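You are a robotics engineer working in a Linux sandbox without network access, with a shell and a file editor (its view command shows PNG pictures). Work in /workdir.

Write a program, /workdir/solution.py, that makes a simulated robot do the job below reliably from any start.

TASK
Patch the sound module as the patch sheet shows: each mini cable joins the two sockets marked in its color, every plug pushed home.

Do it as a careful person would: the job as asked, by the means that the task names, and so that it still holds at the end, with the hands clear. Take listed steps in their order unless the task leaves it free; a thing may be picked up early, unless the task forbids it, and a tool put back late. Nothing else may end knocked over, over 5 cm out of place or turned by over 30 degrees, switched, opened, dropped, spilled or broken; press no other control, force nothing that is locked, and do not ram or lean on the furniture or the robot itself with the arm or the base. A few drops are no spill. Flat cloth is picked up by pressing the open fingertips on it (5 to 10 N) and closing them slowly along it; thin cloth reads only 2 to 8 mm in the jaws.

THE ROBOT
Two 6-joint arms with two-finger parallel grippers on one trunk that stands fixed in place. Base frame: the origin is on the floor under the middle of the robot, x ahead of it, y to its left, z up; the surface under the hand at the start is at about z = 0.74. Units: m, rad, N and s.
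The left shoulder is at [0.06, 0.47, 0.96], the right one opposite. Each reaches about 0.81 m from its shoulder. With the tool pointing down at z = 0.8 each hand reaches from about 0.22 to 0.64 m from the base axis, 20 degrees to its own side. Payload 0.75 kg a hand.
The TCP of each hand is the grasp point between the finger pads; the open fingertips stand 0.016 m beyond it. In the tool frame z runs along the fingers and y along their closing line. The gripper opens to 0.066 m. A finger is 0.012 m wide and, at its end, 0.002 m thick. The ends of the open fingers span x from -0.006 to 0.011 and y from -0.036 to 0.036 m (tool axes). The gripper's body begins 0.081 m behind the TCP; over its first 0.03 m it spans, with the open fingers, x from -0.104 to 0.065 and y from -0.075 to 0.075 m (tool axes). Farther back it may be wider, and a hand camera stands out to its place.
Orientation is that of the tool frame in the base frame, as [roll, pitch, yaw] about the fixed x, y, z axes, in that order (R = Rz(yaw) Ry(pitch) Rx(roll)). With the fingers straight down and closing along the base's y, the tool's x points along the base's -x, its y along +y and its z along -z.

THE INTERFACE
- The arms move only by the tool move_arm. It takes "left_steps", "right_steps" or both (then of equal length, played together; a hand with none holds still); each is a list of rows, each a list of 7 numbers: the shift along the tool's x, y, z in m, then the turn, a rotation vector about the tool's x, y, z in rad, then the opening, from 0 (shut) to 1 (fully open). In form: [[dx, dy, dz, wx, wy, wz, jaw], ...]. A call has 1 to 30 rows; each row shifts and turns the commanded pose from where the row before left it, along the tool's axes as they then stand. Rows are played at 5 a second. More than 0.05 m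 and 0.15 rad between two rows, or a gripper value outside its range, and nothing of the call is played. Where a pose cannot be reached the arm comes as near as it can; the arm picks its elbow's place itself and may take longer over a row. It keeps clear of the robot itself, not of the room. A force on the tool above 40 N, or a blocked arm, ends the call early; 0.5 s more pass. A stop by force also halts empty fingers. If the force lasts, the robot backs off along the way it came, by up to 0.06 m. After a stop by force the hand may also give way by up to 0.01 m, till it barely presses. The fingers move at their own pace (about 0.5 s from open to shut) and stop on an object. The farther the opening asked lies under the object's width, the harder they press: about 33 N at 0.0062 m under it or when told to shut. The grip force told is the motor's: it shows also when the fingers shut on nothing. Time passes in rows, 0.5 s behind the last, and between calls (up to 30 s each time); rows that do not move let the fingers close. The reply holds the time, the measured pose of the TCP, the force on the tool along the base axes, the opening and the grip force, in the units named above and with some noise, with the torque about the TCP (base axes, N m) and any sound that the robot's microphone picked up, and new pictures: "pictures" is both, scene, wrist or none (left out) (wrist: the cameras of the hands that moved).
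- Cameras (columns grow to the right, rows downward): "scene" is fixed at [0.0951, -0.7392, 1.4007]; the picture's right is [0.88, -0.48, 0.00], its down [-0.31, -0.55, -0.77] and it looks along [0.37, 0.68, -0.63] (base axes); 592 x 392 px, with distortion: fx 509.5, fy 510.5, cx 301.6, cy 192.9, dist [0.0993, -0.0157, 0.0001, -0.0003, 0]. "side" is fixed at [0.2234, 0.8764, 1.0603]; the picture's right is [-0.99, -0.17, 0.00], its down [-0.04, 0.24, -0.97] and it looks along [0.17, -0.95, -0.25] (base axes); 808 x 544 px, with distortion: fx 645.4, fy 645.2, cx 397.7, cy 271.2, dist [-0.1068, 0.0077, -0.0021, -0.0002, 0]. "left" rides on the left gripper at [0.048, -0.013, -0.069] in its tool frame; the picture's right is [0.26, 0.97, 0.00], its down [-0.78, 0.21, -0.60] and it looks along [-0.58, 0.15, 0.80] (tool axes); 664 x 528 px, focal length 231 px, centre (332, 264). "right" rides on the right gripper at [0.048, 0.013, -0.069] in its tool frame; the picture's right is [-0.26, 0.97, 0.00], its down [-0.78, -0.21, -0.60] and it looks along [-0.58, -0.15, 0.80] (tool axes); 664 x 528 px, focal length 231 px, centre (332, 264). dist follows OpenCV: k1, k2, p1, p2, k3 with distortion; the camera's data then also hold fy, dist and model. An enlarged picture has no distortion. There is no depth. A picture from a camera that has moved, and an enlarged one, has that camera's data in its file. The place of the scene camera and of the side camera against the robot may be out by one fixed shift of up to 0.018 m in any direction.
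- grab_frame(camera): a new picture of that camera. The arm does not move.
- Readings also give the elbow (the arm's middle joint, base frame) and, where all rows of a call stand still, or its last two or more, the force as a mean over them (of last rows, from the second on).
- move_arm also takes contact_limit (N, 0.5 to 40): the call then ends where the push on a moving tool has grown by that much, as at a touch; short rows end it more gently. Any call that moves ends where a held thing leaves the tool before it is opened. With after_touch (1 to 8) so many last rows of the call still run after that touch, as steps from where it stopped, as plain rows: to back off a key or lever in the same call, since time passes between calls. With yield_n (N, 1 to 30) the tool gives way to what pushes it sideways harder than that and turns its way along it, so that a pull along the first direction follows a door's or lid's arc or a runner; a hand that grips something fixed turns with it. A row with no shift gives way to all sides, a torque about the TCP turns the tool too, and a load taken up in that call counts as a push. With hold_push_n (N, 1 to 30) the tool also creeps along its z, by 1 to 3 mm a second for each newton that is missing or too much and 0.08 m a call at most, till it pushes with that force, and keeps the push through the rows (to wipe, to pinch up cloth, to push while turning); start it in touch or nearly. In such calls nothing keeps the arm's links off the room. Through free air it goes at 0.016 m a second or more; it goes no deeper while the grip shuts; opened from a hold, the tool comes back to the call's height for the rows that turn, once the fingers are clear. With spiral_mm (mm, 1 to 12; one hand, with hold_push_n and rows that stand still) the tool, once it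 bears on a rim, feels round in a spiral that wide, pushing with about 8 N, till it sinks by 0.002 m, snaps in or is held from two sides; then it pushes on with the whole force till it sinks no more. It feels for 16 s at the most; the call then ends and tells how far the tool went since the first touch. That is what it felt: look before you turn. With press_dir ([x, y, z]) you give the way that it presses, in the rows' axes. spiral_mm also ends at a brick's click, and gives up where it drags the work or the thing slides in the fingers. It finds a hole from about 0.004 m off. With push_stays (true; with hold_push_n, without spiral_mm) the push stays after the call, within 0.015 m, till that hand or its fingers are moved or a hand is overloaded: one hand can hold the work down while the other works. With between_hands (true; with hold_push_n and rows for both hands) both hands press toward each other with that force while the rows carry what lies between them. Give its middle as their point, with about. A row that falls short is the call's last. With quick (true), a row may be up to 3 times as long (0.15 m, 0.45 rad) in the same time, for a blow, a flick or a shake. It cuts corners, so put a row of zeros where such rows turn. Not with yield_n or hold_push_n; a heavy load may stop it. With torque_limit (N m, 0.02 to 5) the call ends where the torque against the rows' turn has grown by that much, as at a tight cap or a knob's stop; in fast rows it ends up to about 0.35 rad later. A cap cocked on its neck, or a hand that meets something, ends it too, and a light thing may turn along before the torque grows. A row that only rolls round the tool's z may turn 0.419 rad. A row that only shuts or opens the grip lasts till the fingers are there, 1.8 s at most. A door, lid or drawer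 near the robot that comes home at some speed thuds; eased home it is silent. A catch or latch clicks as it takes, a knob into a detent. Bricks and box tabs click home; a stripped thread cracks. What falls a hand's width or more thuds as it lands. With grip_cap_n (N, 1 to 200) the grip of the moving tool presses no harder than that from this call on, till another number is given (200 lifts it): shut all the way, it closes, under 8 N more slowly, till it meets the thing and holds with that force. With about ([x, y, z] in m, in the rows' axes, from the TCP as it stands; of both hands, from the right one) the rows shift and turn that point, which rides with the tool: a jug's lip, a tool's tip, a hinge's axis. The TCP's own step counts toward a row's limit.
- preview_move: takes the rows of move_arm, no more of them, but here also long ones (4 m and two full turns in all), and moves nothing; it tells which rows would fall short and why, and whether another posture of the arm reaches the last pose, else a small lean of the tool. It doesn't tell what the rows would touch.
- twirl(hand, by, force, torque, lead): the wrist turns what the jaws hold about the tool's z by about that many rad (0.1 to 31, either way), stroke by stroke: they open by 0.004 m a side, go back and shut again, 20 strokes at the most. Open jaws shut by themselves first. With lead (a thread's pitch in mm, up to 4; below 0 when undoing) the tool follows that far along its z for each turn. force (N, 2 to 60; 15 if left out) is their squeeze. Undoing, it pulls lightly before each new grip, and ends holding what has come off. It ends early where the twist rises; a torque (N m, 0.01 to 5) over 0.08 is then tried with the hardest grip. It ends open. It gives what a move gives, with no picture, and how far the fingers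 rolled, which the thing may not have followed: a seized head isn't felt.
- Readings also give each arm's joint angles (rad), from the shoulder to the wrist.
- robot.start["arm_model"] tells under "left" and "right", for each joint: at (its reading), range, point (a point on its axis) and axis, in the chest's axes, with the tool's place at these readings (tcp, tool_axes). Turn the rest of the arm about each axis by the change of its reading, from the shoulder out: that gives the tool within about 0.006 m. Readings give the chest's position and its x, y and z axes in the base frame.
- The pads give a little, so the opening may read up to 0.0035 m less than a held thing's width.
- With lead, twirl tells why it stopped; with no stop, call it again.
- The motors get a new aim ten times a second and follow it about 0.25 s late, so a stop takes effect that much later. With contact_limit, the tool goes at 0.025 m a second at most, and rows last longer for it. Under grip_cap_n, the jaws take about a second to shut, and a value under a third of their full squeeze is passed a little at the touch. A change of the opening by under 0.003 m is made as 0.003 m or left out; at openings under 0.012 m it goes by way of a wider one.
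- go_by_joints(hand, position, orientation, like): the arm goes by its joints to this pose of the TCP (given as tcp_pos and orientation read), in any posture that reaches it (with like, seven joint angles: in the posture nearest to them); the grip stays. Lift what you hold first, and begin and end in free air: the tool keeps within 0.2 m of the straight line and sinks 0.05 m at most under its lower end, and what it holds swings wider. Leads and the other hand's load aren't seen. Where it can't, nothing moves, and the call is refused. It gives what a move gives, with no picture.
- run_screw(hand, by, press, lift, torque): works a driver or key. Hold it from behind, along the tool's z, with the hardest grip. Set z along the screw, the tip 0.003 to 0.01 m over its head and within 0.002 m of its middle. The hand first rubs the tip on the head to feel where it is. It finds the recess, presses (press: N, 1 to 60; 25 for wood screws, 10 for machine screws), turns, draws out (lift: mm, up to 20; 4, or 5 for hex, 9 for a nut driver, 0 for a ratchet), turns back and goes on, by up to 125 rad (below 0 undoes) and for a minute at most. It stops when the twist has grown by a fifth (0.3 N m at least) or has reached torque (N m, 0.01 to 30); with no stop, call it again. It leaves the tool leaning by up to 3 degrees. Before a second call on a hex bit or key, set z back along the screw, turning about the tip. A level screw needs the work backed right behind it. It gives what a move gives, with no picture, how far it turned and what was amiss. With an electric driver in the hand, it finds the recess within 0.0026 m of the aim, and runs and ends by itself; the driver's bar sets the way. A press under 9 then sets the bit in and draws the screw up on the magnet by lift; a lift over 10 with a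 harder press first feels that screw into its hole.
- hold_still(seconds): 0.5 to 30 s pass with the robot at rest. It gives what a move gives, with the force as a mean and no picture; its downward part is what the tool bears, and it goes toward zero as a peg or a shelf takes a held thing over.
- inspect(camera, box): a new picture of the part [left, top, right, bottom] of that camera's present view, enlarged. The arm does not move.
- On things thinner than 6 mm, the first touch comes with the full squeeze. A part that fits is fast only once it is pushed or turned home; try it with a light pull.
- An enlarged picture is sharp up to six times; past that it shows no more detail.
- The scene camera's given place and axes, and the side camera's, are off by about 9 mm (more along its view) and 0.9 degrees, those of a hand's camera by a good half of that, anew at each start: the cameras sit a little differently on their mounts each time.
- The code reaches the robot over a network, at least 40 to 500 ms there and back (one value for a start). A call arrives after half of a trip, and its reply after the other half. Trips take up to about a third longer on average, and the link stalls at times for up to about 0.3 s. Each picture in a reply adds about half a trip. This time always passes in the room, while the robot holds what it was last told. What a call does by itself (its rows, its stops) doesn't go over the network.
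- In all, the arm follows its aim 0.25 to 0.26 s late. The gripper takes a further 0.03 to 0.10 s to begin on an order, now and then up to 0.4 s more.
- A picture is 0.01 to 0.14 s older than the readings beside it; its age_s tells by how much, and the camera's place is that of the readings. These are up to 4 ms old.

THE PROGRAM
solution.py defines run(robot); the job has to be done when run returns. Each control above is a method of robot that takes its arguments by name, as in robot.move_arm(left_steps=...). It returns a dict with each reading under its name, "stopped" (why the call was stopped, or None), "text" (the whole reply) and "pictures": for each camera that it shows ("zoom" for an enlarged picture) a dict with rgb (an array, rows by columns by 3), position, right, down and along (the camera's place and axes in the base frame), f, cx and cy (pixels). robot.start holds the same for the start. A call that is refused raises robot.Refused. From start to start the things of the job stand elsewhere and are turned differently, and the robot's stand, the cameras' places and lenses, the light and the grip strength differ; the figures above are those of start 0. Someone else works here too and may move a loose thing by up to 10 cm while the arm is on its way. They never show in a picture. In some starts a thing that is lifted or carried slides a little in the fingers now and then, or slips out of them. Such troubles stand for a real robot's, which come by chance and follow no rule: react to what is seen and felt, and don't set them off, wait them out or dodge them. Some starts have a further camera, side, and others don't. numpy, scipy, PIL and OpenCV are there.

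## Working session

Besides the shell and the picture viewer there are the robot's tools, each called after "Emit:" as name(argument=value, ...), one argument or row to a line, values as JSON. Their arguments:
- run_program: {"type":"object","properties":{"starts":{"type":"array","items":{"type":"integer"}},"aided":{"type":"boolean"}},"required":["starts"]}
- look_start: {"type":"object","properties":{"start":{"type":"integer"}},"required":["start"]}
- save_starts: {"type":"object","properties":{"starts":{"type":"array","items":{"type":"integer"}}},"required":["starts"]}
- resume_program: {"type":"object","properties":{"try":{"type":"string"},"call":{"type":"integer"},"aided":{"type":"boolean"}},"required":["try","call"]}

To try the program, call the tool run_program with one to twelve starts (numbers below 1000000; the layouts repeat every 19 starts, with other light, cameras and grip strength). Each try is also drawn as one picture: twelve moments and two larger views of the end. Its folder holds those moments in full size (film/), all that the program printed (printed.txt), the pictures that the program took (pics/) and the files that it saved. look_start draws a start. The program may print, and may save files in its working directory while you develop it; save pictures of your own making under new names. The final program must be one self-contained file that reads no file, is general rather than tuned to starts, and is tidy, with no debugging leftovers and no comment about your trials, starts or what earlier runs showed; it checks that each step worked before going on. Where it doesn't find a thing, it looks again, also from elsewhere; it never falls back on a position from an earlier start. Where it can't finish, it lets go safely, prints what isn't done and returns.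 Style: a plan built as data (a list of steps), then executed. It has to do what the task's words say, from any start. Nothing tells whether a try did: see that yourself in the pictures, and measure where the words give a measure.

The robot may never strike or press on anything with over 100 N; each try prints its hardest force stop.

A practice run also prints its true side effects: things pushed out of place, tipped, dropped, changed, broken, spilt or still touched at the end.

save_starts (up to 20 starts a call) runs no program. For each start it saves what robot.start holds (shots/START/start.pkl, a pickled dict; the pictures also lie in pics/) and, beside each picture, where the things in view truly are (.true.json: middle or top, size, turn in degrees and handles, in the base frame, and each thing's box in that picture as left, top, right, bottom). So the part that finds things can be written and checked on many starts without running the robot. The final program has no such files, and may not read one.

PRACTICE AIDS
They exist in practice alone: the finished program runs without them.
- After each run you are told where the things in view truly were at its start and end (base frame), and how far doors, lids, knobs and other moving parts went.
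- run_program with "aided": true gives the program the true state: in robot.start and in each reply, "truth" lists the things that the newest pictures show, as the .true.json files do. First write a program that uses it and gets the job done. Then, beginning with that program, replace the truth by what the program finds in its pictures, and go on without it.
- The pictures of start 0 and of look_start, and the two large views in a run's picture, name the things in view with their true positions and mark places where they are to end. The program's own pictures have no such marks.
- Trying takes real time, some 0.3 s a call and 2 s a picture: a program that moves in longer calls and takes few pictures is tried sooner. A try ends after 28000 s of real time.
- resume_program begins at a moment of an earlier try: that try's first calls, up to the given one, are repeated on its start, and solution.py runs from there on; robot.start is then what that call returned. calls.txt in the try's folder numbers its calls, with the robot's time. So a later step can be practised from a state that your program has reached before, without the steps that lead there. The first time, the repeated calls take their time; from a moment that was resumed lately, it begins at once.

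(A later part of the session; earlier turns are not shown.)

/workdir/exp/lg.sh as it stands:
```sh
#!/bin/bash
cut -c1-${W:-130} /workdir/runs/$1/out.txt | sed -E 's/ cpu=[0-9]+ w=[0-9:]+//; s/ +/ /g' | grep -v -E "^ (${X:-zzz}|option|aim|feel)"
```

```bash
cd /workdir; cat src/j_socket.py
```

```text
# ---------------------------------------------------------------- plugging in

End = collections.namedtuple("End", "arm socket hold cost")
# The pin's tip hovers over the panel; depths at which it is in the mouth, surely inside, at the spring, and home.
HOVER, IN_MOUTH, INSIDE, AT_SPRING, HOME = 0.009, 0.0008, 0.004, 0.008, 0.0137
OVERLOOK = shift((-0.055, 0, 0.08))
# How far beyond the hole to aim, try after try: a picture tells distances least well.
AIMS = np.array([-0.3, -0.3, -1.5, 0.9, -0.3, -2.7, 2.1]) / 1000
# Once the tip has landed, row by row: the further depth that is asked, and a wiggle of the hand's roll.
WIGGLE = np.transpose([np.linspace(0, 0.004, 9), 0.05 * np.sin(np.arange(9) * np.pi / 2)])
# Points of the room that a plug's barrel will take up over its socket, and how many of them make a cable that is in the way.
BARREL_ROOM = np.array([(x, y, z) for x in range(-6, 7) for y in range(-6, 7) for z in range(2, 15) if np.hypot(x, y) < 6.2]) / 1000
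IN_THE_WAY = 100


def stations(seats):
    """Where a hand passes that plugs in: at its seat, over it, and on its way back."""
    return np.array([seats, OVERLOOK @ seats, retracted(seats, 0.03), shift(0.07 * Z) @ retracted(seats, 0.03)])


def bareness(picture, panel, socket):
    """How much of the place of a socket's plug is in plain view and shows neither a plug nor a cable."""
    barrel = carry(panel, PANEL.dot(socket) + BARREL_ROOM / 2 + 0.008 * Z)
    pixels = picture.pixel(carry(inverse(picture.pose), barrel))
    return np.mean(picture.shows(pixels) & picture.clear(pixels) & ~covered(picture, barrel, COLOURS))


class Patching:
    """Puts a cable's pins into their sockets and pushes them home, while the other hand minds the other end."""

    def __init__(self, rig, handling):
        self.rig, self.handling, self.world, self.arms = rig, handling, rig.world, rig.arms
        self.order = ()
        self.looked_over = None  # the sockets that were full when the patch was last looked over
        self.panel_seen = {}  # for each arm, the panel's pose as its camera last saw it

    # ---- which hand, which socket

    def seats(self, arm, socket, held, standing=None):
        """Tool poses that have a held plug home in a socket, and their costs; other plugs are standing in some sockets."""
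        headings = np.arange(-110, 111, 5) * DEG
        poses = upright(held, self.world.socket(socket), PIN, headings)
        joints, margins = arm.solve(stations(poses))
        standing = set(self.world.entered if standing is None else standing) - {socket}
        gaps = self.world.gaps(arm, joints, 0.02, self.world.boxes(standing)).min(0)
        # A push is commanded well below the seat, and the robot refuses commands near its own body.
        gaps = np.c_[gaps, self.world.gaps(arm, arm.solve(shift(-0.06 * Z) @ poses)[0], 0.02, BODY)]
        sights = np.linspace((poses @ arm.mount)[:, :2, 3], self.world.socket(socket)[:2], 20)
        hidden = sum((1 - length(sights - self.world.socket(other)[:2]).min(0) / 0.018).clip(0) for other in standing)
        return poses, (2 * crowding(gaps, 0.025).sum(1) + 3 * cramp((margins.min(0) + 0.05) / 1.75) + 4 * hidden
                       + 0.5 * (headings - joints[0, :, 0]) ** 2 + 0.3 * headings ** 2)

    def end(self, arm, socket, standing=None):
        """A cable's end for one hand and one socket, with the best hold and that hold's cost."""
        return min((End(arm, socket, hold, self.seats(arm, socket, hold.plug(), standing)[1].min()) for hold in INSERTS),
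                   key=lambda end: end.cost + 6 * end.hold.angle)

    def share_out(self, sockets, standing=None):
        """A cable's two ends: the left socket goes to the left hand."""
        return [self.end(arm, socket, standing) for arm, socket in zip(self.arms, sorted(sockets, key=lambda socket: socket[::-1]))]

    def open_ends(self, colour):
        """The ends of a cable that are not yet home; a last one stays with the hand that holds it."""
        ends = [end for end in self.share_out(self.world.wiring[colour]) if end.socket not in self.world.seated]
        holders = [arm for arm in self.rig.holders() if arm.grip.colour == colour]
        if len(ends) == 1 and holders and ends[0].socket not in self.world.entered:
            return [self.end(holders[0], ends[0].socket)]
        return ends

    def choose_order(self):
        """Sort the cables from left to right and from the back, unless another order leaves the hands much more room."""
        wiring = self.world.wiring
        plain = sorted(wiring, key=lambda colour: max((column, -row) for row, column in wiring[colour]))

        @functools.cache
        def cost(colour, earlier):
            ends = self.share_out(wiring[colour], [socket for other in earlier for socket in wiring[other]])
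            return sum(end.cost ** 2 for end in ends) + 4 * (colour != plain[len(earlier)])

        self.order = min(itertools.permutations(plain),
                         key=lambda order: sum(cost(colour, frozenset(order[:k])) for k, colour in enumerate(order)))
        print('   order', self.order)  # DEV

    def ready(self, end):
        """Whether a hand holds its plug so that it can put it into its socket; less will do once the other plug is home."""
        arm, grip = end.arm, end.arm.grip
        if not grip:
            return False
        leeway = LEEWAY if self.world.seated.intersection(self.world.wiring[grip.colour]) else 1
        cost = self.seats(arm, end.socket, grip.plug @ shift((PIN - AT_SPRING) * Z))[1].min()
        return grip.misfit(arm.side) < leeway and cost < leeway * (end.cost + 8)

    def take_ends(self, colour):
        """Pass the held cable between the hands till both are ready."""
        for _ in range(4):
            if all(map(self.ready, self.open_ends(colour))):
                self.handling.spread()
                for arm in self.arms:
                    self.handling.see_grip(arm)
            unready = [end for end in self.open_ends(colour) if not self.ready(end)]
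            if not unready:
                return
            end = min(unready, key=lambda end: (bool(end.arm.grip), end.arm.pose[2, 3]))
            self.handling.take_hanging(end.arm, end.hold)
        raise Trouble("the plugs sit badly in the hands")

    def pick_last(self, colour):
        """Pick up the loose plug of a cable whose other plug is home."""
        (end,) = self.open_ends(colour)
        self.handling.pick(colour, lambda arm: min(self.end(arm, end.socket).cost, 8))
        if not self.ready(*self.open_ends(colour)):
            raise Trouble(f"the last {colour} plug sits badly in the hand")

    # ---- over the socket

    def seat_costs(self, end, standing=None):
        """Poses in which an end is nearly home as its hand holds it, or is to hold it, and their costs."""
        arm, (poses, costs) = end.arm, self.seats(end.arm, end.socket, end.hold.plug(), standing)
        if not arm.grip:
            return poses, costs
        held = arm.grip.plug @ shift(max(0, PIN + 0.002 - clearance(arm.grip.plug, arm.side)) * Z)
        poses, held_costs = self.seats(arm, end.socket, held, standing)
        return poses, held_costs + (0 if arm.grip.firm(arm.side) else costs.clip(0, 20) / 2)

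    def leaning(self, arm, socket, offsets, costs, further):
        """Joints that hold a plug at an offset from a socket, leaning away from the robot, so that the slack falls there."""
        which, headings, leans = combinations(np.arange(len(offsets)), np.arange(-90, 91, 15) * DEG, np.array([35, 25, 15, 0]) * DEG)
        turns = rotation(arm.side * level(offsets[which]) * leans[:, None])
        poses = frame(turns, self.world.socket(socket) + offsets[which]) @ upright(arm.grip.plug, np.zeros(3), PLUG_MIDDLE, headings)
        costs = costs[which] - 3 * leans + (headings + arm.side * 40 * DEG) ** 2
        return self.rig.cheapest(arm, poses, costs, "its place over the module", further=further)

    def waiting(self, arm, end, postures):
        """Joints that keep the cable's other end beside a hand that passes through these postures to plug its end in."""
        bearings, rises = combinations(np.arange(60, 121, 15) * DEG, np.array([0.1, 0.125, 0.15]))
        offsets = about(Z, arm.side * bearings)[..., 0] * np.sqrt((CABLE_REACH - 0.015) ** 2 - rises[:, None] ** 2) + np.outer(rises + 0.02, Z)
        return self.leaning(arm, end.socket, offsets, abs(bearings - 85 * DEG) + 10 * rises,
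                            lambda joints: 8 * crowding(gap_between((arm, end.arm), (joints, postures[:, None])).min(0), 0.06))

    def hover(self, end, sibling):
        """Bring a hand over its socket and find the panel; sibling is the socket for the cable's other end."""
        arm, other = end.arm, self.rig.other(end.arm)
        poses, costs = self.seat_costs(end)
        if costs.min() == np.inf:
            raise Trouble(f"the {arm.name} hand cannot reach its socket")
        postures = arm.solve(stations(poses[(costs + self.rig.whim * self.rig.chance.normal(size=len(costs))).argmin()]))[0]
        print('   hover', costs.min().round(2), postures[0].round(2))  # DEV
        arm.jaw = 0 if arm.grip else NARROW / FULL_OPENING
        goals = {arm: postures[1], other: self.waiting(other, end, postures) if other.grip else other.home}
        if arm.grip and sibling in self.world.seated:
            offset = self.world.socket(end.socket) - self.world.socket(sibling) + 0.095 * Z
            over = self.leaning(arm, sibling, offset[None], np.zeros(1), lambda joints: abs(joints - postures[1]).max(1))
            self.rig.route({arm: over, other: goals.pop(other)})
        self.rig.route(goals)
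        self.see_panel(arm, end.socket)

    def find_panel(self, picture, spread):
        """The panel's pose in the camera, or None; the plugs that are home help to tell the columns apart."""
        marks = [(PANEL.dot(seated) + 0.014 * Z, self.world.entered[seated]) for seated in self.world.seated]
        guesses = frame(about(X, np.array([0, 4, -4]) * DEG)) @ inverse(picture.pose) @ self.world.panel
        sightings = (PANEL.find(picture, guess, spread, marks) for guess in guesses)
        return next((seen for seen in sightings if seen is not None), None)

    def see_panel(self, arm, socket):
        """Find the panel afresh in a wide picture, if need be from farther back; notices when the module has been moved."""
        for spread in (0.05, 0.15):
            picture = self.rig.look(arm, self.world.socket(socket) + 0.02 * Z, 0.3 + spread)
            seen = self.find_panel(picture, spread)
            if seen is not None:
                self.panel_seen[arm] = picture.pose @ seen
                print('   panel', ((self.panel_seen[arm] - self.world.panel)[:3, 3] * 1e3).round(1), PANEL.last[1], round(PANEL.last[2], 2))  # DEV
                if length(carry(self.panel_seen[arm], PANEL.dot(socket)) - self.world.socket(socket)) < 0.04:
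                    return
                self.world.place_panel([levelled(picture.pose, seen)])
                raise Trouble("the module has moved")
            print('   panel not seen')  # DEV
            self.rig.withdraw(arm, 0.05)
        raise Trouble("the panel was not seen")

    def at_socket(self, arm, socket):
        """The tool's pose relative to a socket, as the panel was last seen."""
        return inverse(self.panel_seen[arm] @ shift(PANEL.dot(socket))) @ arm.pose

    def see_socket(self, arm, socket, held):
        """A close picture of a socket and of a plug that is held so; the panel is found in it afresh."""
        target = (carry(self.panel_seen[arm], PANEL.dot(socket)) + carry(arm.pose, on_axis(held, 0.005))) / 2
        for size, spread in ((0.14, 0.015), (0.3, 0.02)):
            picture = self.rig.look(arm, target, size)
            seen = PANEL.find(picture, inverse(picture.pose) @ self.panel_seen[arm], spread)
            if seen is not None:
                self.panel_seen[arm] = picture.pose @ seen
                return picture
        raise Trouble("the panel was lost from sight")

    def pin(self, arm, socket):
        """The held plug's frame relative to its socket, as both were last seen."""
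        return self.at_socket(arm, socket) @ arm.grip.plug

    def see_pin(self, arm, socket):
        """Measure the socket and the grip anew while the pin's tip is in the open; gives the picture."""
        picture = self.see_socket(arm, socket, arm.grip.plug)
        if not fit_grip(arm, picture):
            fit_grip(arm, self.handling.look_at_grip(arm))
        p = self.pin(arm, socket); print('   pin', (p[:3, 3] * 1e3).round(1), np.degrees(p[:2, 2]).round(1), PANEL.last[1], round(PANEL.last[2], 2), arm.force, len(arm.grip.ranges))  # DEV
        return picture

    def see_standing(self, arm, socket, colour, held, expected):
        """How deep the plug that should stand in a socket is in it, by the line of sight to its rim.

        It is 0 if the socket shows no plug, and as expected if cables hide the plug's outline.
        """
        picture = self.see_socket(arm, socket, held)
        camera = self.at_socket(arm, socket) @ arm.mount
        ranges = np.array([0.002 * X, 0.002 * Y, 0.008 * Z, 0.15 * X, 0.15 * Y]) @ camera[:3, :3]
        plug, merit = fit_plug(picture, picture.likeness(colour), inverse(camera) @ plug_frame(np.zeros(3), -Z, AT_SPRING), ranges, False)
        plug, eye = camera @ plug, camera[:3, 3]
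        sight = near_rim(plug, eye) - eye
        depth = PIN - eye[2] - sight[2] * (length(eye[:2]) - BARREL_RADIUS) / length(sight[:2])
        print('   standing', round(merit, 2), (plug[:3, 3] * 1e3).round(1), np.degrees(plug[:2, 2]).round(1), 'rim', round(depth * 1e3, 1), 'held', ((self.at_socket(arm, socket) @ held)[:3, 3] * 1e3).round(1), arm.force)  # DEV
        if merit > 0.65 and length(on_axis(plug, PIN)[:2]) < 0.006 and length(plug[:2, 2]) < 20 * DEG:
            return depth
        print('   unsure', bareness(picture, self.panel_seen[arm], socket).round(2), expected)  # DEV
        return expected if bareness(picture, self.panel_seen[arm], socket) < 0.6 else 0

    def bring(self, arm, socket, held, height):
        """Move the hand so that a plug which is held so stands square, with its tip at a height over the socket."""
        plug, way = arm.pose @ held, height * Z - (self.at_socket(arm, socket) @ held)[:3, 3]
        turn = frame(aligning(plug[:3, 2], -self.panel_seen[arm][:3, 2]), plug[:3, 3] + self.world.panel[:3, :3] @ way)
        self.rig.straight(arm, turn @ shift(-plug[:3, 3]) @ arm.pose, pace=0.4)
        self.panel_seen[arm] = shift((self.world.panel - self.panel_seen[arm])[:3, :3] @ way) @ self.panel_seen[arm]

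    def line_up(self, arm, socket):
        """By sight, bring the pin's tip a little over the socket with the plug square to the panel.

        Gives those points of the barrel's room at which the first two pictures show one and the same other cable.
        """
        colours, crossings = sorted(set(self.world.entered.values()) - {arm.grip.colour}), []
        for height in (0.03, HOVER, HOVER, HOVER):
            self.bring(arm, socket, arm.grip.plug, height)
            picture, room = self.see_pin(arm, socket), carry(self.panel_seen[arm], PANEL.dot(socket) + BARREL_ROOM)
            crossings.append(np.reshape([covered(picture, room, [colour]) for colour in colours], (-1, len(room))) > 0)
            if arm.grip.misfit(arm.side) > LEEWAY:
                self.handling.see_grip(arm)
            if arm.grip.misfit(arm.side) > LEEWAY:
                raise Trouble(f"the {arm.grip.colour} plug has shifted in the {arm.name} hand")
            pin = self.pin(arm, socket)
            if len(crossings) > 1 and length(pin[:3, 3] - HOVER * Z) < 0.005 and length(pin[:2, 2]) < 2.5 * DEG:
                break
        print('   crossing', (crossings[0] & crossings[1]).any(0).sum())  # DEV
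        return BARREL_ROOM[(crossings[0] & crossings[1]).any(0)]

    def clear_mouth(self, arm, socket):
        """Line up over the socket. A loop of another cable that would get pinched under the plug is swept aside with the pin."""
        for height in (0.004, 0.0025):
            crossing = self.line_up(arm, socket)
            if len(crossing) < IN_THE_WAY:
                return
            # The points fill a plane of sight; the cable is pushed square to that, on the side where it meets the panel.
            normal = np.linalg.eigh(np.cov(crossing.T))[1][:, 0]
            way = level(normal) * np.copysign(1, normal @ (crossing.mean(0) - 0.002 * Z))
            print('   sweep', (crossing.mean(0) * 1e3).round(1), way.round(2), level((self.at_socket(arm, socket) @ arm.mount)[:3, 3]).round(2))  # DEV
            tips = np.outer((-0.008, -0.008, 0.008, 0.025, 0.025, 0.025), way) + np.outer((HOVER, height, height, height, height, 0.02), Z)
            poses = shift((tips - self.pin(arm, socket)[:3, 3]) @ self.world.panel[:3, :3].T) @ arm.pose
            self.rig.press(arm, np.repeat(poses, 2, 0), np.zeros(2 * len(poses)))
            self.see_pin(arm, socket)
        self.line_up(arm, socket)

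    # ---- into the socket

    def steering(self, arm):
        """Joint turns that move the pin's tip.

        First for a metre along each of the panel's axes, by the shoulder and the wrist; then for a metre down by
        the shoulder alone, and how far that takes the tip aside. The other joints rest, and so add no play.
        """
        tip, rear = ((arm.slopes(point) @ self.world.panel[:3, :3]).T for point in on_axis(arm.grip.plug, np.array([0, 0.003])))
        down = SHOULDER / -tip[2, 1]
        return np.linalg.pinv(np.vstack([tip * (SHOULDER + WRIST), (rear - tip) * WRIST]))[:, :3], down, tip @ down + Z

    def peck(self, arm, socket, aim, further):
        """Aim the tip with the wrist, land it with the shoulder alone, further down than seems needed, and wiggle it in."""
        for left in range(6, -1, -1):
            way = aim - self.pin(arm, socket)[:3, 3]
            steer, down, drift = self.steering(arm)
            turns = steer @ way
            height, miss = min(-way[2], turns[1] / down[1]), length((way + drift * way[2])[:2])
            print('      aim', ((way + drift * way[2])[:2] * 1e3).round(1), round(height * 1e3, 1), (turns * 1e3).round(1), arm.looseness[1].round(2))  # DEV
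            if not left or (miss < 0.0008 and height > 0.0035):
                break
            if height > 0.0035:
                self.rig.nudge(arm, np.outer((0.5, 1), turns * WRIST))
            else:  # up, and a little down again to take up the shoulder's play
                self.rig.nudge(arm, np.outer(height - HOVER - np.array([0.002, 0.002, 0]), down))
            self.see_pin(arm, socket)
        landing = down * (further - way[2])
        self.rig.nudge(arm, np.vstack([0.6 * landing, landing + WIGGLE @ (steer @ -Z, np.eye(6)[5])]), free=False)

    def drive(self, arm, socket, depth, force):
        """Push the pin toward a depth in its socket, with the fingers centred over that; tells whether it snapped in."""
        pin = self.pin(arm, socket)
        way = np.r_[-0.7 * on_axis(pin, 0.03)[:2].clip(-0.004, 0.004), min(0, -depth - pin[2, 3])]
        poses = shift(np.outer((0.4, 0.8, 1, 1, 1, 1, 1), self.world.panel[:3, :3] @ way)) @ arm.pose
        reply = self.rig.press(arm, poses, force * np.array([0.25, 0.6, 1, 1, 1, 0.5, 0]))
        print('   drive', force, "snap" in reply["text"], (way * 1e3).round(1), arm.force)  # DEV
        return "snap" in reply["text"]

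    def enter(self, end):
        """Get the pin into its socket, as far as it goes freely. Once it is hidden, the grip that was seen before counts."""
        arm, socket, grip = end.arm, end.socket, end.arm.grip
        error, further, grip.landed = np.zeros(3), 0.0015, False
        self.clear_mouth(arm, socket)
        for beyond in AIMS:
            sight = self.at_socket(arm, socket)[:3, :3] @ (grip.plug - arm.mount)[:3, 3]
            print('    try', beyond * 1e3, (error * 1e3).round(1), round(further * 1e3, 1))  # DEV
            self.peck(arm, socket, beyond * level(sight) + error, further)
            grip.landed = True
            depth, pin = self.see_standing(arm, socket, grip.colour, grip.plug, INSIDE), self.pin(arm, socket)
            if pin[2, 3] > -IN_MOUTH:
                # The tip rests on the panel, so its seen height shows how far its distance is misjudged; or it fell short.
                error = 0.7 * min(pin[2, 3], IN_MOUTH) * sight / sight[2]
                further = np.clip(further + pin[2, 3] - IN_MOUTH, 0.0015, 0.0075)
            elif length(pin[:2, 3]) < 0.0035 and (pin[2, 3] > -1.1 * INSIDE or length(on_axis(pin, 0.03)[:2]) > 0.0015):
                self.drive(arm, socket, AT_SPRING, 5)
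                depth, pin = self.see_standing(arm, socket, grip.colour, grip.plug, INSIDE), self.pin(arm, socket)
            if pin[2, 3] < -INSIDE and length(pin[:2, 3]) < 0.0045 and depth > INSIDE / 2:
                self.world.entered[socket], grip.socket = grip.colour, socket
                self.world.panel[:2, 3] += (carry(arm.pose, grip.plug[:3, 3]) - self.world.socket(socket))[:2] / 2
                return
            if length(pin[:2, 2]) > 5 * DEG or length(pin[:2, 3]) > 0.009 or pin[2, 3] < -INSIDE / 2:
                self.rig.straight(arm, shift(0.012 * Z) @ arm.pose, pace=0.3)
                self.line_up(arm, socket)
        grip.failures += 1
        grip.forget_sightings()
        raise Trouble(f"the {grip.colour} plug did not find its socket")

    def take_standing(self, end):
        """Grip a plug that stands in its socket."""
        arm, socket, held = end.arm, end.socket, end.hold.plug()
        colour, short = self.world.entered[socket], shift(0.022 * Z) @ held
        self.bring(arm, socket, short, -AT_SPRING)
        depth = self.see_standing(arm, socket, colour, short, AT_SPRING)
        if depth <= 0:
            self.world.forget(socket)
            raise Trouble(f"the {colour} plug no longer stands in its socket")
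        for _ in range(4):
            self.bring(arm, socket, held, -depth)
            self.see_socket(arm, socket, held)
            plug = inverse(self.at_socket(arm, socket)) @ plug_frame(np.zeros(3), -Z, depth)
            print('   regrip', ((on_axis(plug, 0.03) - on_axis(held, 0.03)) * 1e3).round(1))  # DEV
            if length(on_axis(plug, 0.03) - on_axis(held, 0.03)) < 0.0025:
                break
        self.handling.shut(arm, colour, end.hold)
        arm.grip.plug, arm.grip.socket = plug, socket

    def pull(self, arm):
        """Pull the held plug straight up, and relax where it has got to."""
        self.rig.press(arm, shift(np.outer(np.linspace(0.002, 0.008, 6), Z)) @ arm.pose, -24 * np.array([0.3, 0.6, 0.8, 1, 1, 1]))
        self.rig.set_jaw(arm, 0)
        print('   pulled', arm.force)  # DEV

    def push_home(self, end):
        """Push the entered plug till it snaps in, and let go of it.

        One that is held too flat or jams is gripped anew; one that keeps jamming has a cable under it and is pulled out.
        """
        arm, socket = end.arm, end.socket
        colour = self.world.entered[socket]
        if arm.grip and not arm.grip.firm(arm.side):
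            if self.pin(arm, socket)[2, 3] > 0.001 - AT_SPRING:
                self.drive(arm, socket, AT_SPRING, 5)
            self.handling.let_go(arm)
        for force in (30, 34, 37, None):
            if not arm.grip:
                self.take_standing(end)
            snapped = self.drive(arm, socket, PIN, force) if force else self.pull(arm)
            expected = min(-self.pin(arm, socket)[2, 3], HOME - 0.002)
            depth = PIN if snapped else self.see_standing(arm, socket, colour, arm.grip.plug, expected)
            if depth < INSIDE / 2:
                arm.grip.socket = None
                self.world.forget(socket)
                raise Trouble(f"the {colour} plug has left its socket")
            if depth > HOME:
                self.world.seated.add(socket)
                self.see_standing(arm, socket, colour, arm.grip.plug, PIN)  # DEV
                self.handling.let_go(arm)
                self.rig.withdraw(arm, 0.03)
                return self.rig.straight(arm, shift(0.07 * Z) @ arm.pose)
            if depth > 1.5 * INSIDE:
                self.handling.let_go(arm)
        raise Trouble(f"the {colour} plug did not go home")

    def plug_in(self, colour):
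        """Plug in one more end of a cable: one that is under way, or else the more awkward one."""
        sockets = self.world.wiring[colour]

        def urgency(end):
            misfit = end.arm.grip.misfit(end.arm.side) if end.arm.grip else 0
            return end.socket in self.world.entered, self.seat_costs(end, [*self.world.entered, *sockets])[1].min() + 4 * misfit

        end = max(self.open_ends(colour), key=urgency)
        if not (end.arm.grip and end.arm.grip.socket):
            self.hover(end, sockets[1 - sockets.index(end.socket)])
        if end.socket not in self.world.entered:
            self.enter(end)
        self.push_home(end)

    def look_over(self):
        """Look at the patch with both hands: a socket that both see bare has lost its plug again."""
        self.rig.route({arm: arm.home for arm in self.arms})
        bare = set(self.world.seated)
        for arm in self.arms:
            picture = self.rig.look(arm, self.world.panel[:3, 3], 0.36)
            seen = self.find_panel(picture, 0.05)
            print('   over', seen is not None and [float(bareness(picture, picture.pose @ seen, s).round(2)) for s in sorted(self.world.seated)], PANEL.last[1:])  # DEV
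            bare = {socket for socket in bare if seen is not None and bareness(picture, picture.pose @ seen, socket) > 0.9}
        for socket in bare:
            self.world.forget(socket)
        self.looked_over = set(self.world.seated)
```

```bash
cd /workdir; cat dev/hook.py dev/d1.py; ls runs/033_start55; W=190 exp/lg.sh 033_start55 | head -130
```

```text
import pickle, traceback, time, sys, os
np.set_printoptions(precision=4, suppress=True, linewidth=190)
import builtins
def print(*a, **k):
    with open('out.txt', 'a') as f: builtins.print(*a, file=f, **k)
def snapshot(job):
    return dict(world=dict(vars(job.world)), lying=dict(job.survey.lying), order=job.patching.order, panel_seen={a.name: v for a, v in job.patching.panel_seen.items()}, dropped=dict(job.rig.dropped),
                arms=[{k: (dict(vars(v)) if k == 'grip' and v else v) for k, v in vars(a).items() if k != 'lens'} for a in job.arms])
LIMIT = 1150
class Spy:
    def __init__(s, robot, n=0, start=None):
        s.r, s.n, s.job, s.start, s.Refused, s.t, s.cpu = robot, n, None, start or robot.start, robot.Refused, 0, 0
        pickle.dump(s.start, open('start.pkl', 'wb'))
    def __getattr__(s, name):
        def f(**kw):
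            s.n += 1
            if s.t > LIMIT: raise TimeoutError('dev limit')
            r = getattr(s.r, name)(**kw)
            if 'time' in r: s.t = r['time']
            if s.job:
                pickle.dump(dict(n=s.n, t=s.t, name=name, kw=kw, text=r['text'], truth=r.get('truth'), **snapshot(s.job)), open('log.pkl', 'ab'))
            if 'heard' in r['text']: print('   HEARD', s.n, r['text'][r['text'].index('heard'):][:60].split('\n')[0])
            if 'out of reach' in r['text']: print('   SHORT', s.n, r['text'][r['text'].index('out of reach'):][45:150].split('\n')[0])
            if r.get('stopped'): print('   STOPPED', s.n, r['stopped'][:200])
            return r
        return f
def traced(obj, spy, names):
    for name in names:
        def wrap(f, name=name):
            def g(*a, **k):
                print(f'[{spy.n} t={spy.t:.0f} cpu={time.process_time():.0f} w={time.strftime("%H:%M:%S")}] {name}', *[(x.arm.name, x.socket, round(float(x.hold.angle) / DEG)) if isinstance(x, End) else getattr(x, 'name', x) for x in a[:1] if isinstance(x, (str, End, Arm))])
                if name == 'pick' and spy.job.world.seated: spy.grab_frame(camera='scene')
                return f(*a, **k)
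            return g
        if hasattr(obj, name): setattr(obj, name, wrap(getattr(obj, name)))
STEPS = ['take_standing', 'pick', 'swivel', 'lift', 'take_hanging', 'hover', 'spread', 'enter', 'push_home', 'recover', 'finish', 'put_down', 'look_over', 'part']
def spied(spy):
    job = spy.job = Job(spy)
    for o in (job, job.handling, job.patching): traced(o, spy, STEPS)
    return job
def fresh(robot): return spied(Spy(robot))
def resumed(robot, run, n):
    d = '/workdir/runs/' + run + '/'
    job = spied(Spy(robot, n, pickle.load(open(d + 'start.pkl', 'rb'))))
    f = open(d + 'log.pkl', 'rb'); out = open('log.pkl', 'ab')
    while True:
        try: e = pickle.load(f)
        except EOFError: break
        if e['n'] > n: break
        pickle.dump(e, out)
    out.close()
    vars(job.world).update(e['world']); job.survey.lying = e['lying']; job.patching.order = e['order']; job.patching.panel_seen = {a: e['panel_seen'][a.name] for a in job.arms if a.name in (e['panel_seen'] or {})}
    for a, v in zip(job.arms, e['arms']):
        vars(a).update(v)
        if a.grip: g = Grip(None, None); vars(g).update(a.grip); a.grip = g
        if 'left_tcp_pos' in robot.start: a.read(robot.start)
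    return job
def tb(): print(''.join(traceback.format_exception(sys.exc_info()[1], limit=-4))[-1200:])
def run(robot):
    job = fresh(robot)
    try:
        while (plan := job.plan()) and job.troubles.total() < 14:
            job.perform(plan)
        job.finish()
    except Exception: tb()
calls.txt
film.png
log.pkl
out.txt
printed.txt
solution.py
start.pkl
 order ('green', 'yellow', 'red', 'purple', 'blue', 'orange')
[8 t=8] pick green
 pick [0.79, inf, 0.34, inf] left [0.27 0.352 0.728] 85.0 0.024499999999999997
 flanks 0.0 0.0
 over [ 1.6 -5.8 -39.2] [0.2679 0.3475 0.7347] [-1. 0.05 0.04] [ 0.7 -0.8 1.7]
 over [-2.7 -0.2 -6.7] [0.2689 0.3467 0.7334] [-1. 0.06 -0.01] [ 1.9 -0.3 2.1]
 over [-1.4 -0.4 -2.3] [0.2686 0.3467 0.7347] [-1. 0.06 0. ] [-3. 0.3 1.6]
 STOPPED 17 stopped in row 4 (left hand): the force on the tool passed its limit at 55 N (the readings are from after the stop); the commanded pose is now the measured one
 touch 13.3 short 12.2 0.7566 [1. 1. 5.9]
[17 t=26] part left
 over [ 3.5 -0.8 -34.7] [0.2669 0.3492 0.7371] [-1. 0.05 0. ] [-3.9 0.7 1.4]
 over [ 1.7 0.6 -2.6] [0.2667 0.3485 0.7376] [-1. 0.05 0. ] [ 1.9 -0.3 2.7]
 STOPPED 23 stopped in row 4 (left hand): the force on the tool passed its limit at 47 N (the readings are from after the stop); the commanded pose is now the measured one
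 touch 13.6 short 8.4 0.7558 [-0.4 -1.5 1.8]
[25 t=34] pick green
 pick [5.75, inf, 5.52, inf] left [0.267 0.322 0.73 ] 85.0 0.024499999999999997
 flanks 0.96 0.0
[27 t=35] part left
 over [ 1.6 -0.6 -41.4] [0.2669 0.3201 0.734 ] [-1. -0.06 -0.01] [0.5 0.3 2.1]
 over [ -2.4 -17.4 -3.9] [0.2676 0.3085 0.7343] [-1. 0.04 -0.02] [ 1.2 -0.2 1.8]
 over [ -2.6 -1.1 -15. ] [0.2679 0.3088 0.7379] [-1. 0.04 0. ] [-1.1 1.3 -3.1]
 not seen 0.025
 not seen 0.045
 over [-2.1 0.8 -3.5] [0.2704 0.3107 0.7352] [-1. 0.08 -0.02] [-2.6 0.9 1.3]
 STOPPED 40 stopped in row 4 (left hand): the force on the tool passed its limit at 41 N (the readings are from after the stop); the commanded pose is now the measured one
 touch 14.5 short 12.3 0.7591 [ 0.1 -0.3 5.4]
[42 t=49] pick green
 pick [5.19, inf, 5.09, inf] left [0.267 0.344 0.729] 85.0 0.024499999999999997
 flanks 0.46 0.0
 over [ -1.1 -6.6 -40.9] [0.2647 0.3383 0.735 ] [-1. 0.05 0.04] [ 1.2 -0.9 1.5]
 over [-0.7 -1.6 -3.7] [0.2656 0.3375 0.7346] [-1. 0.05 0.01] [-1.6 1.7 0.8]
 STOPPED 49 stopped in row 4 (left hand): the force on the tool passed its limit at 48 N (the readings are from after the stop); the commanded pose is now the measured one
 touch 14.7 short 12.1 0.7562 [-0.7 0.3 5.5]
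[49 t=56] part left
 over [ 3. -2.2 -37. ] [0.2649 0.3406 0.7347] [-1. 0.04 -0.02] [-3.9 1.1 0.7]
 over [ 1.4 -3.3 -2.9] [0.2636 0.3398 0.7383] [-1. 0.05 -0. ] [2.5 0.1 2.1]
 over [-1.2 -3.8 -3.8] [0.2647 0.338 0.7354] [-1. 0.08 0.02] [0.8 2.4 7.1]
 over [ 0.6 -4.5 -0. ] [0.2635 0.3348 0.7402] [-0.99 0.1 0.03] [-4.1 5.1 7.1]
 not seen 0.025
 not seen 0.045
 not seen 0.07
green: the green plug is not where it was expected
[65 t=68] recover green
[67 t=70] pick green
 pick [5.79, inf, 5.05, inf] left [0.262 0.313 0.73 ] 85.0 0.024499999999999997
 flanks 0.37 0.0
 over [ 1.8 -4.9 -35.2] [0.2622 0.3089 0.7347] [-1. -0.09 0.04] [ 1.7 -0.2 2.3]
 over [-0.4 1. -5.3] [0.263 0.3086 0.7335] [-1. -0.09 -0. ] [-2.1 2.1 1.8]
 over [-0.1 0.3 -4. ] [0.2631 0.3087 0.7344] [-1. -0.09 0. ] [ 2.3 -1.9 -0.1]
 STOPPED 76 stopped in row 4 (left hand): the force on the tool passed its limit at 43 N (the readings are from after the stop); the commanded pose is now the measured one
 touch 15.0 short 12.2 0.7563 [-0.4 1.2 4. ]
 shut 0.0099 [ 0.3 -1. -3.7]
 resting [0. 0. 0.] 240 1.2 [ 0.6 0.4 -0.2 -0.8 0.3 0.3] 0.048
[79 t=82] swivel left
 STOPPED 81 stopped in row 9 (left hand): the force on the tool passed its limit at 40 N (the readings are from after the stop); the commanded pose is now the measured one
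 swivel 0.0166 [-0.1 -1.7 6.3]
 grip 0.79 gain 0.27 back 26.0 depth -4.8 [64.5 0.8]
 swivel 0.0171 [-8.5 -2.6 20.1]
 grip 0.99 gain 0.01 back 26.2 depth -4.4 [64.7 2.5]
 swivel 0.0164 [-7.5 -0.8 18.3]
 grip 0.97 gain 0.03 back 26.2 depth -4.4 [64.8 0.3]
[88 t=96] lift left
[91 t=108] take_hanging right
 approach -50 -28 0.051 [ 1.4 -0.13 1.88 -0.9 0.91 1.9 ] [ 0.355 -0.02 0.973] [ 0. -0. -1.]
 not seen 0.08
 not seen 0.14
 approach -50 -28 0.051 [ 1.46 -0.18 1.58 -0.77 1.2 1.64] [ 0.355 -0.02 1.063] [ 0. -0. -1.]
 approach 0 -28 0.052 [ 0.68 -0.12 1.9 0.9 0.74 -0.57] [ 0.353 -0.04 1.005] [ 0.01 0.03 -1. ]
 home [-61.1 -1.2 84. ] 3.5 [-0.02 -0.03 -1. ] [-0.3 0.1 1.8]
 home [-16.2 5.7 9.8] 2.0 [ 0. -0. -1.] [-2.4 -5.3 -1.1]
 home [-0.5 1.5 -1.2] 2.1 [ 0. 0. -1.] [-3. -3.3 -1.1]
 shut 0.0095 [-0.4 -0.8 -0.3]
 grip 1.19 gain 0.5 back 33.3 depth 13.4 [46.6 -7. ]
[112 t=131] take_hanging left
[112 t=131] spread
 approach 0 35 0.029 [-0.87 0.1 1.38 -0.2 1.16 -0.16] [0.356 0.049 1.006] [ 0.02 0.45 -0.89]
 home [-59.7 -1.8 63.1] 5.7 [-0.07 0.49 -0.87] [-4. 4.1 -2.7]
 home [-25.5 -5.3 13.3] 3.5 [-0.18 0.48 -0.86] [-4.6 5.4 -2.4]
 home [-8.7 -0.3 -6.2] 1.0 [-0.26 0.41 -0.87] [-4.9 5. -2.1]
 home [-7.6 -1.4 -5.2] 1.5 [-0.31 0.36 -0.88] [-5. 5.3 -3.3]
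 home [-6.2 -1.9 -4.4] 0.0 [-0.34 0.32 -0.88] [-4.3 5. -3.6]
 home [-6.5 -2.5 -5. ] 0.0 [-0.35 0.29 -0.89] [-4.4 5.4 -2.8]
 home [-5.7 -2.8 -4.6] 0.0 [-0.36 0.25 -0.9 ] [-4.6 6.6 -3.3]
 home [-5.2 -3. -4. ] 0.0 [-0.38 0.21 -0.9 ] [-4.9 7.6 -3.4]
 shut 0.0097 [ 1.5 -1.5 1.3]
 grip 1.07 gain 0.7 back 12.1 depth -9.3 [36.8 1.1]
[137 t=158] take_hanging left
[137 t=158] spread
 approach -30 7 0.023 [-0.7 0.59 0.71 -0.55 1.73 0.55] [0.355 0.033 0.982] [-0.27 0.38 -0.88]
 home [-55.9 -9.2 56.5] 2.8 [-0.27 0.34 -0.9 ] [-7.1 5.4 -4.1]
 home [-18.8 -2.4 15.1] 0.3 [-0.26 0.33 -0.91] [ 6.4 -6.4 1.6]
 home [ 1.6 -0.1 -0.2] 0.8 [-0.26 0.35 -0.9 ] [ 1.1 -0.5 2.2]
 shut 0.0073 [-1. 0.8 -0.4]
 grip 1.04 gain 0.67 back 29.1 depth 9.5 [46.7 -3. ]
[152 t=179] spread
 grip 1.13 gain 0.11 back 28.8 depth 8.7 [48.9 -2.5]
 grip 1.35 gain 0.29 back 31.5 depth 9.6 [49.3 -3.8]
[155 t=184] hover ('left', (1, 1), 48)
 hover 1.42 [-0.99 0.55 1.96 1.34 0.78 -2.21]
 panel [ 1.6 5.4 -5. ] 257 0.83
[157 t=188] enter ('left', (1, 1), 48)
 grip 1.12 gain 0.02 back 28.0 depth 7.4 [50.5 -3.5]
 pin [-0.5 -0.8 26.1] [-0.8 -0.4] 120 0.88 [-2.4 3.8 1. ] 3
 grip 1.1 gain 0.02 back 28.1 depth 7.3 [49.1 -3.1]
 pin [2. 0.1 6.6] [-1. 0.2] 110 0.72 [0.8 0.1 1.9] 4
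 crossing 0
 try -0.3 [0. 0. 0.] 1.5
 grip 1.08 gain 0.04 back 28.2 depth 7.8 [50. -3.2]
 pin [ 0.1 -0.4 3.6] [-2.2 0.2] 116 0.76 [-1.1 1.3 0.7] 5
 grip 1.09 gain 0.03 back 28.0 depth 7.5 [51. -3.6]
 pin [ 0.6 -1.7 3.8] [-2.3 0. ] 119 0.77 [-0.7 0.3 1.3] 6
 standing 1.08 [ 2.2 0.7 -3.1] [1.9 3.2] rim 2.9 held [ 0.1 -0.7 -3. ] [-0.2 -0.3 1.1]
 drive 5 False [-0.9 0.8 -5. ] [1.7 0.6 3.8]
 standing 1.11 [ 1.2 0.8 -6.8] [0.1 2.9] rim 6.6 held [-0.2 -0.8 -6.6] [1.7 0.6 3.8]
[169 t=199] push_home ('left', (1, 1), 48)
 HEARD 170 heard: snap
 drive 30 True [-0.6 0.7 -7.4] [ 4.3 -3.1 0.3]
 standing 0.94 [ 0.1 0.5 -14.1] [1.3 0.7] rim 14.3 held [ -0.7 0.1 -15.1] [ 4.3 -3.1 0.3]
[174 t=205] hover ('right', (1, 2), 48)
 hover 1.87 [ 1.14 1.04 0.93 -0.84 0.54 1.19]
 panel [-1.9 6.8 5.1] 267 0.83
[177 t=209] enter ('right', (1, 2), 48)
 grip 1.24 gain 0.09 back 31.1 depth 8.4 [51.1 -2.2]
 pin [ 2.2 -2. 31.5] [-0.8 0.3] 114 0.76 [-3.8 -7.2 1.6] 2
 grip 1.21 gain 0.04 back 31.2 depth 8.8 [50.6 -2.3]
 pin [ 0.9 0.4 11.1] [-0.6 0.8] 130 0.72 [-1. 0.2 1.6] 3
 crossing 0
 try -0.3 [0. 0. 0.] 1.5
 grip 1.21 gain 0.06 back 30.7 depth 7.4 [51.2 -1.9]
 pin [1.8 0.8 8.3] [-0.3 0.2] 119 0.65 [-2.1 -4.9 2.1] 4
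```

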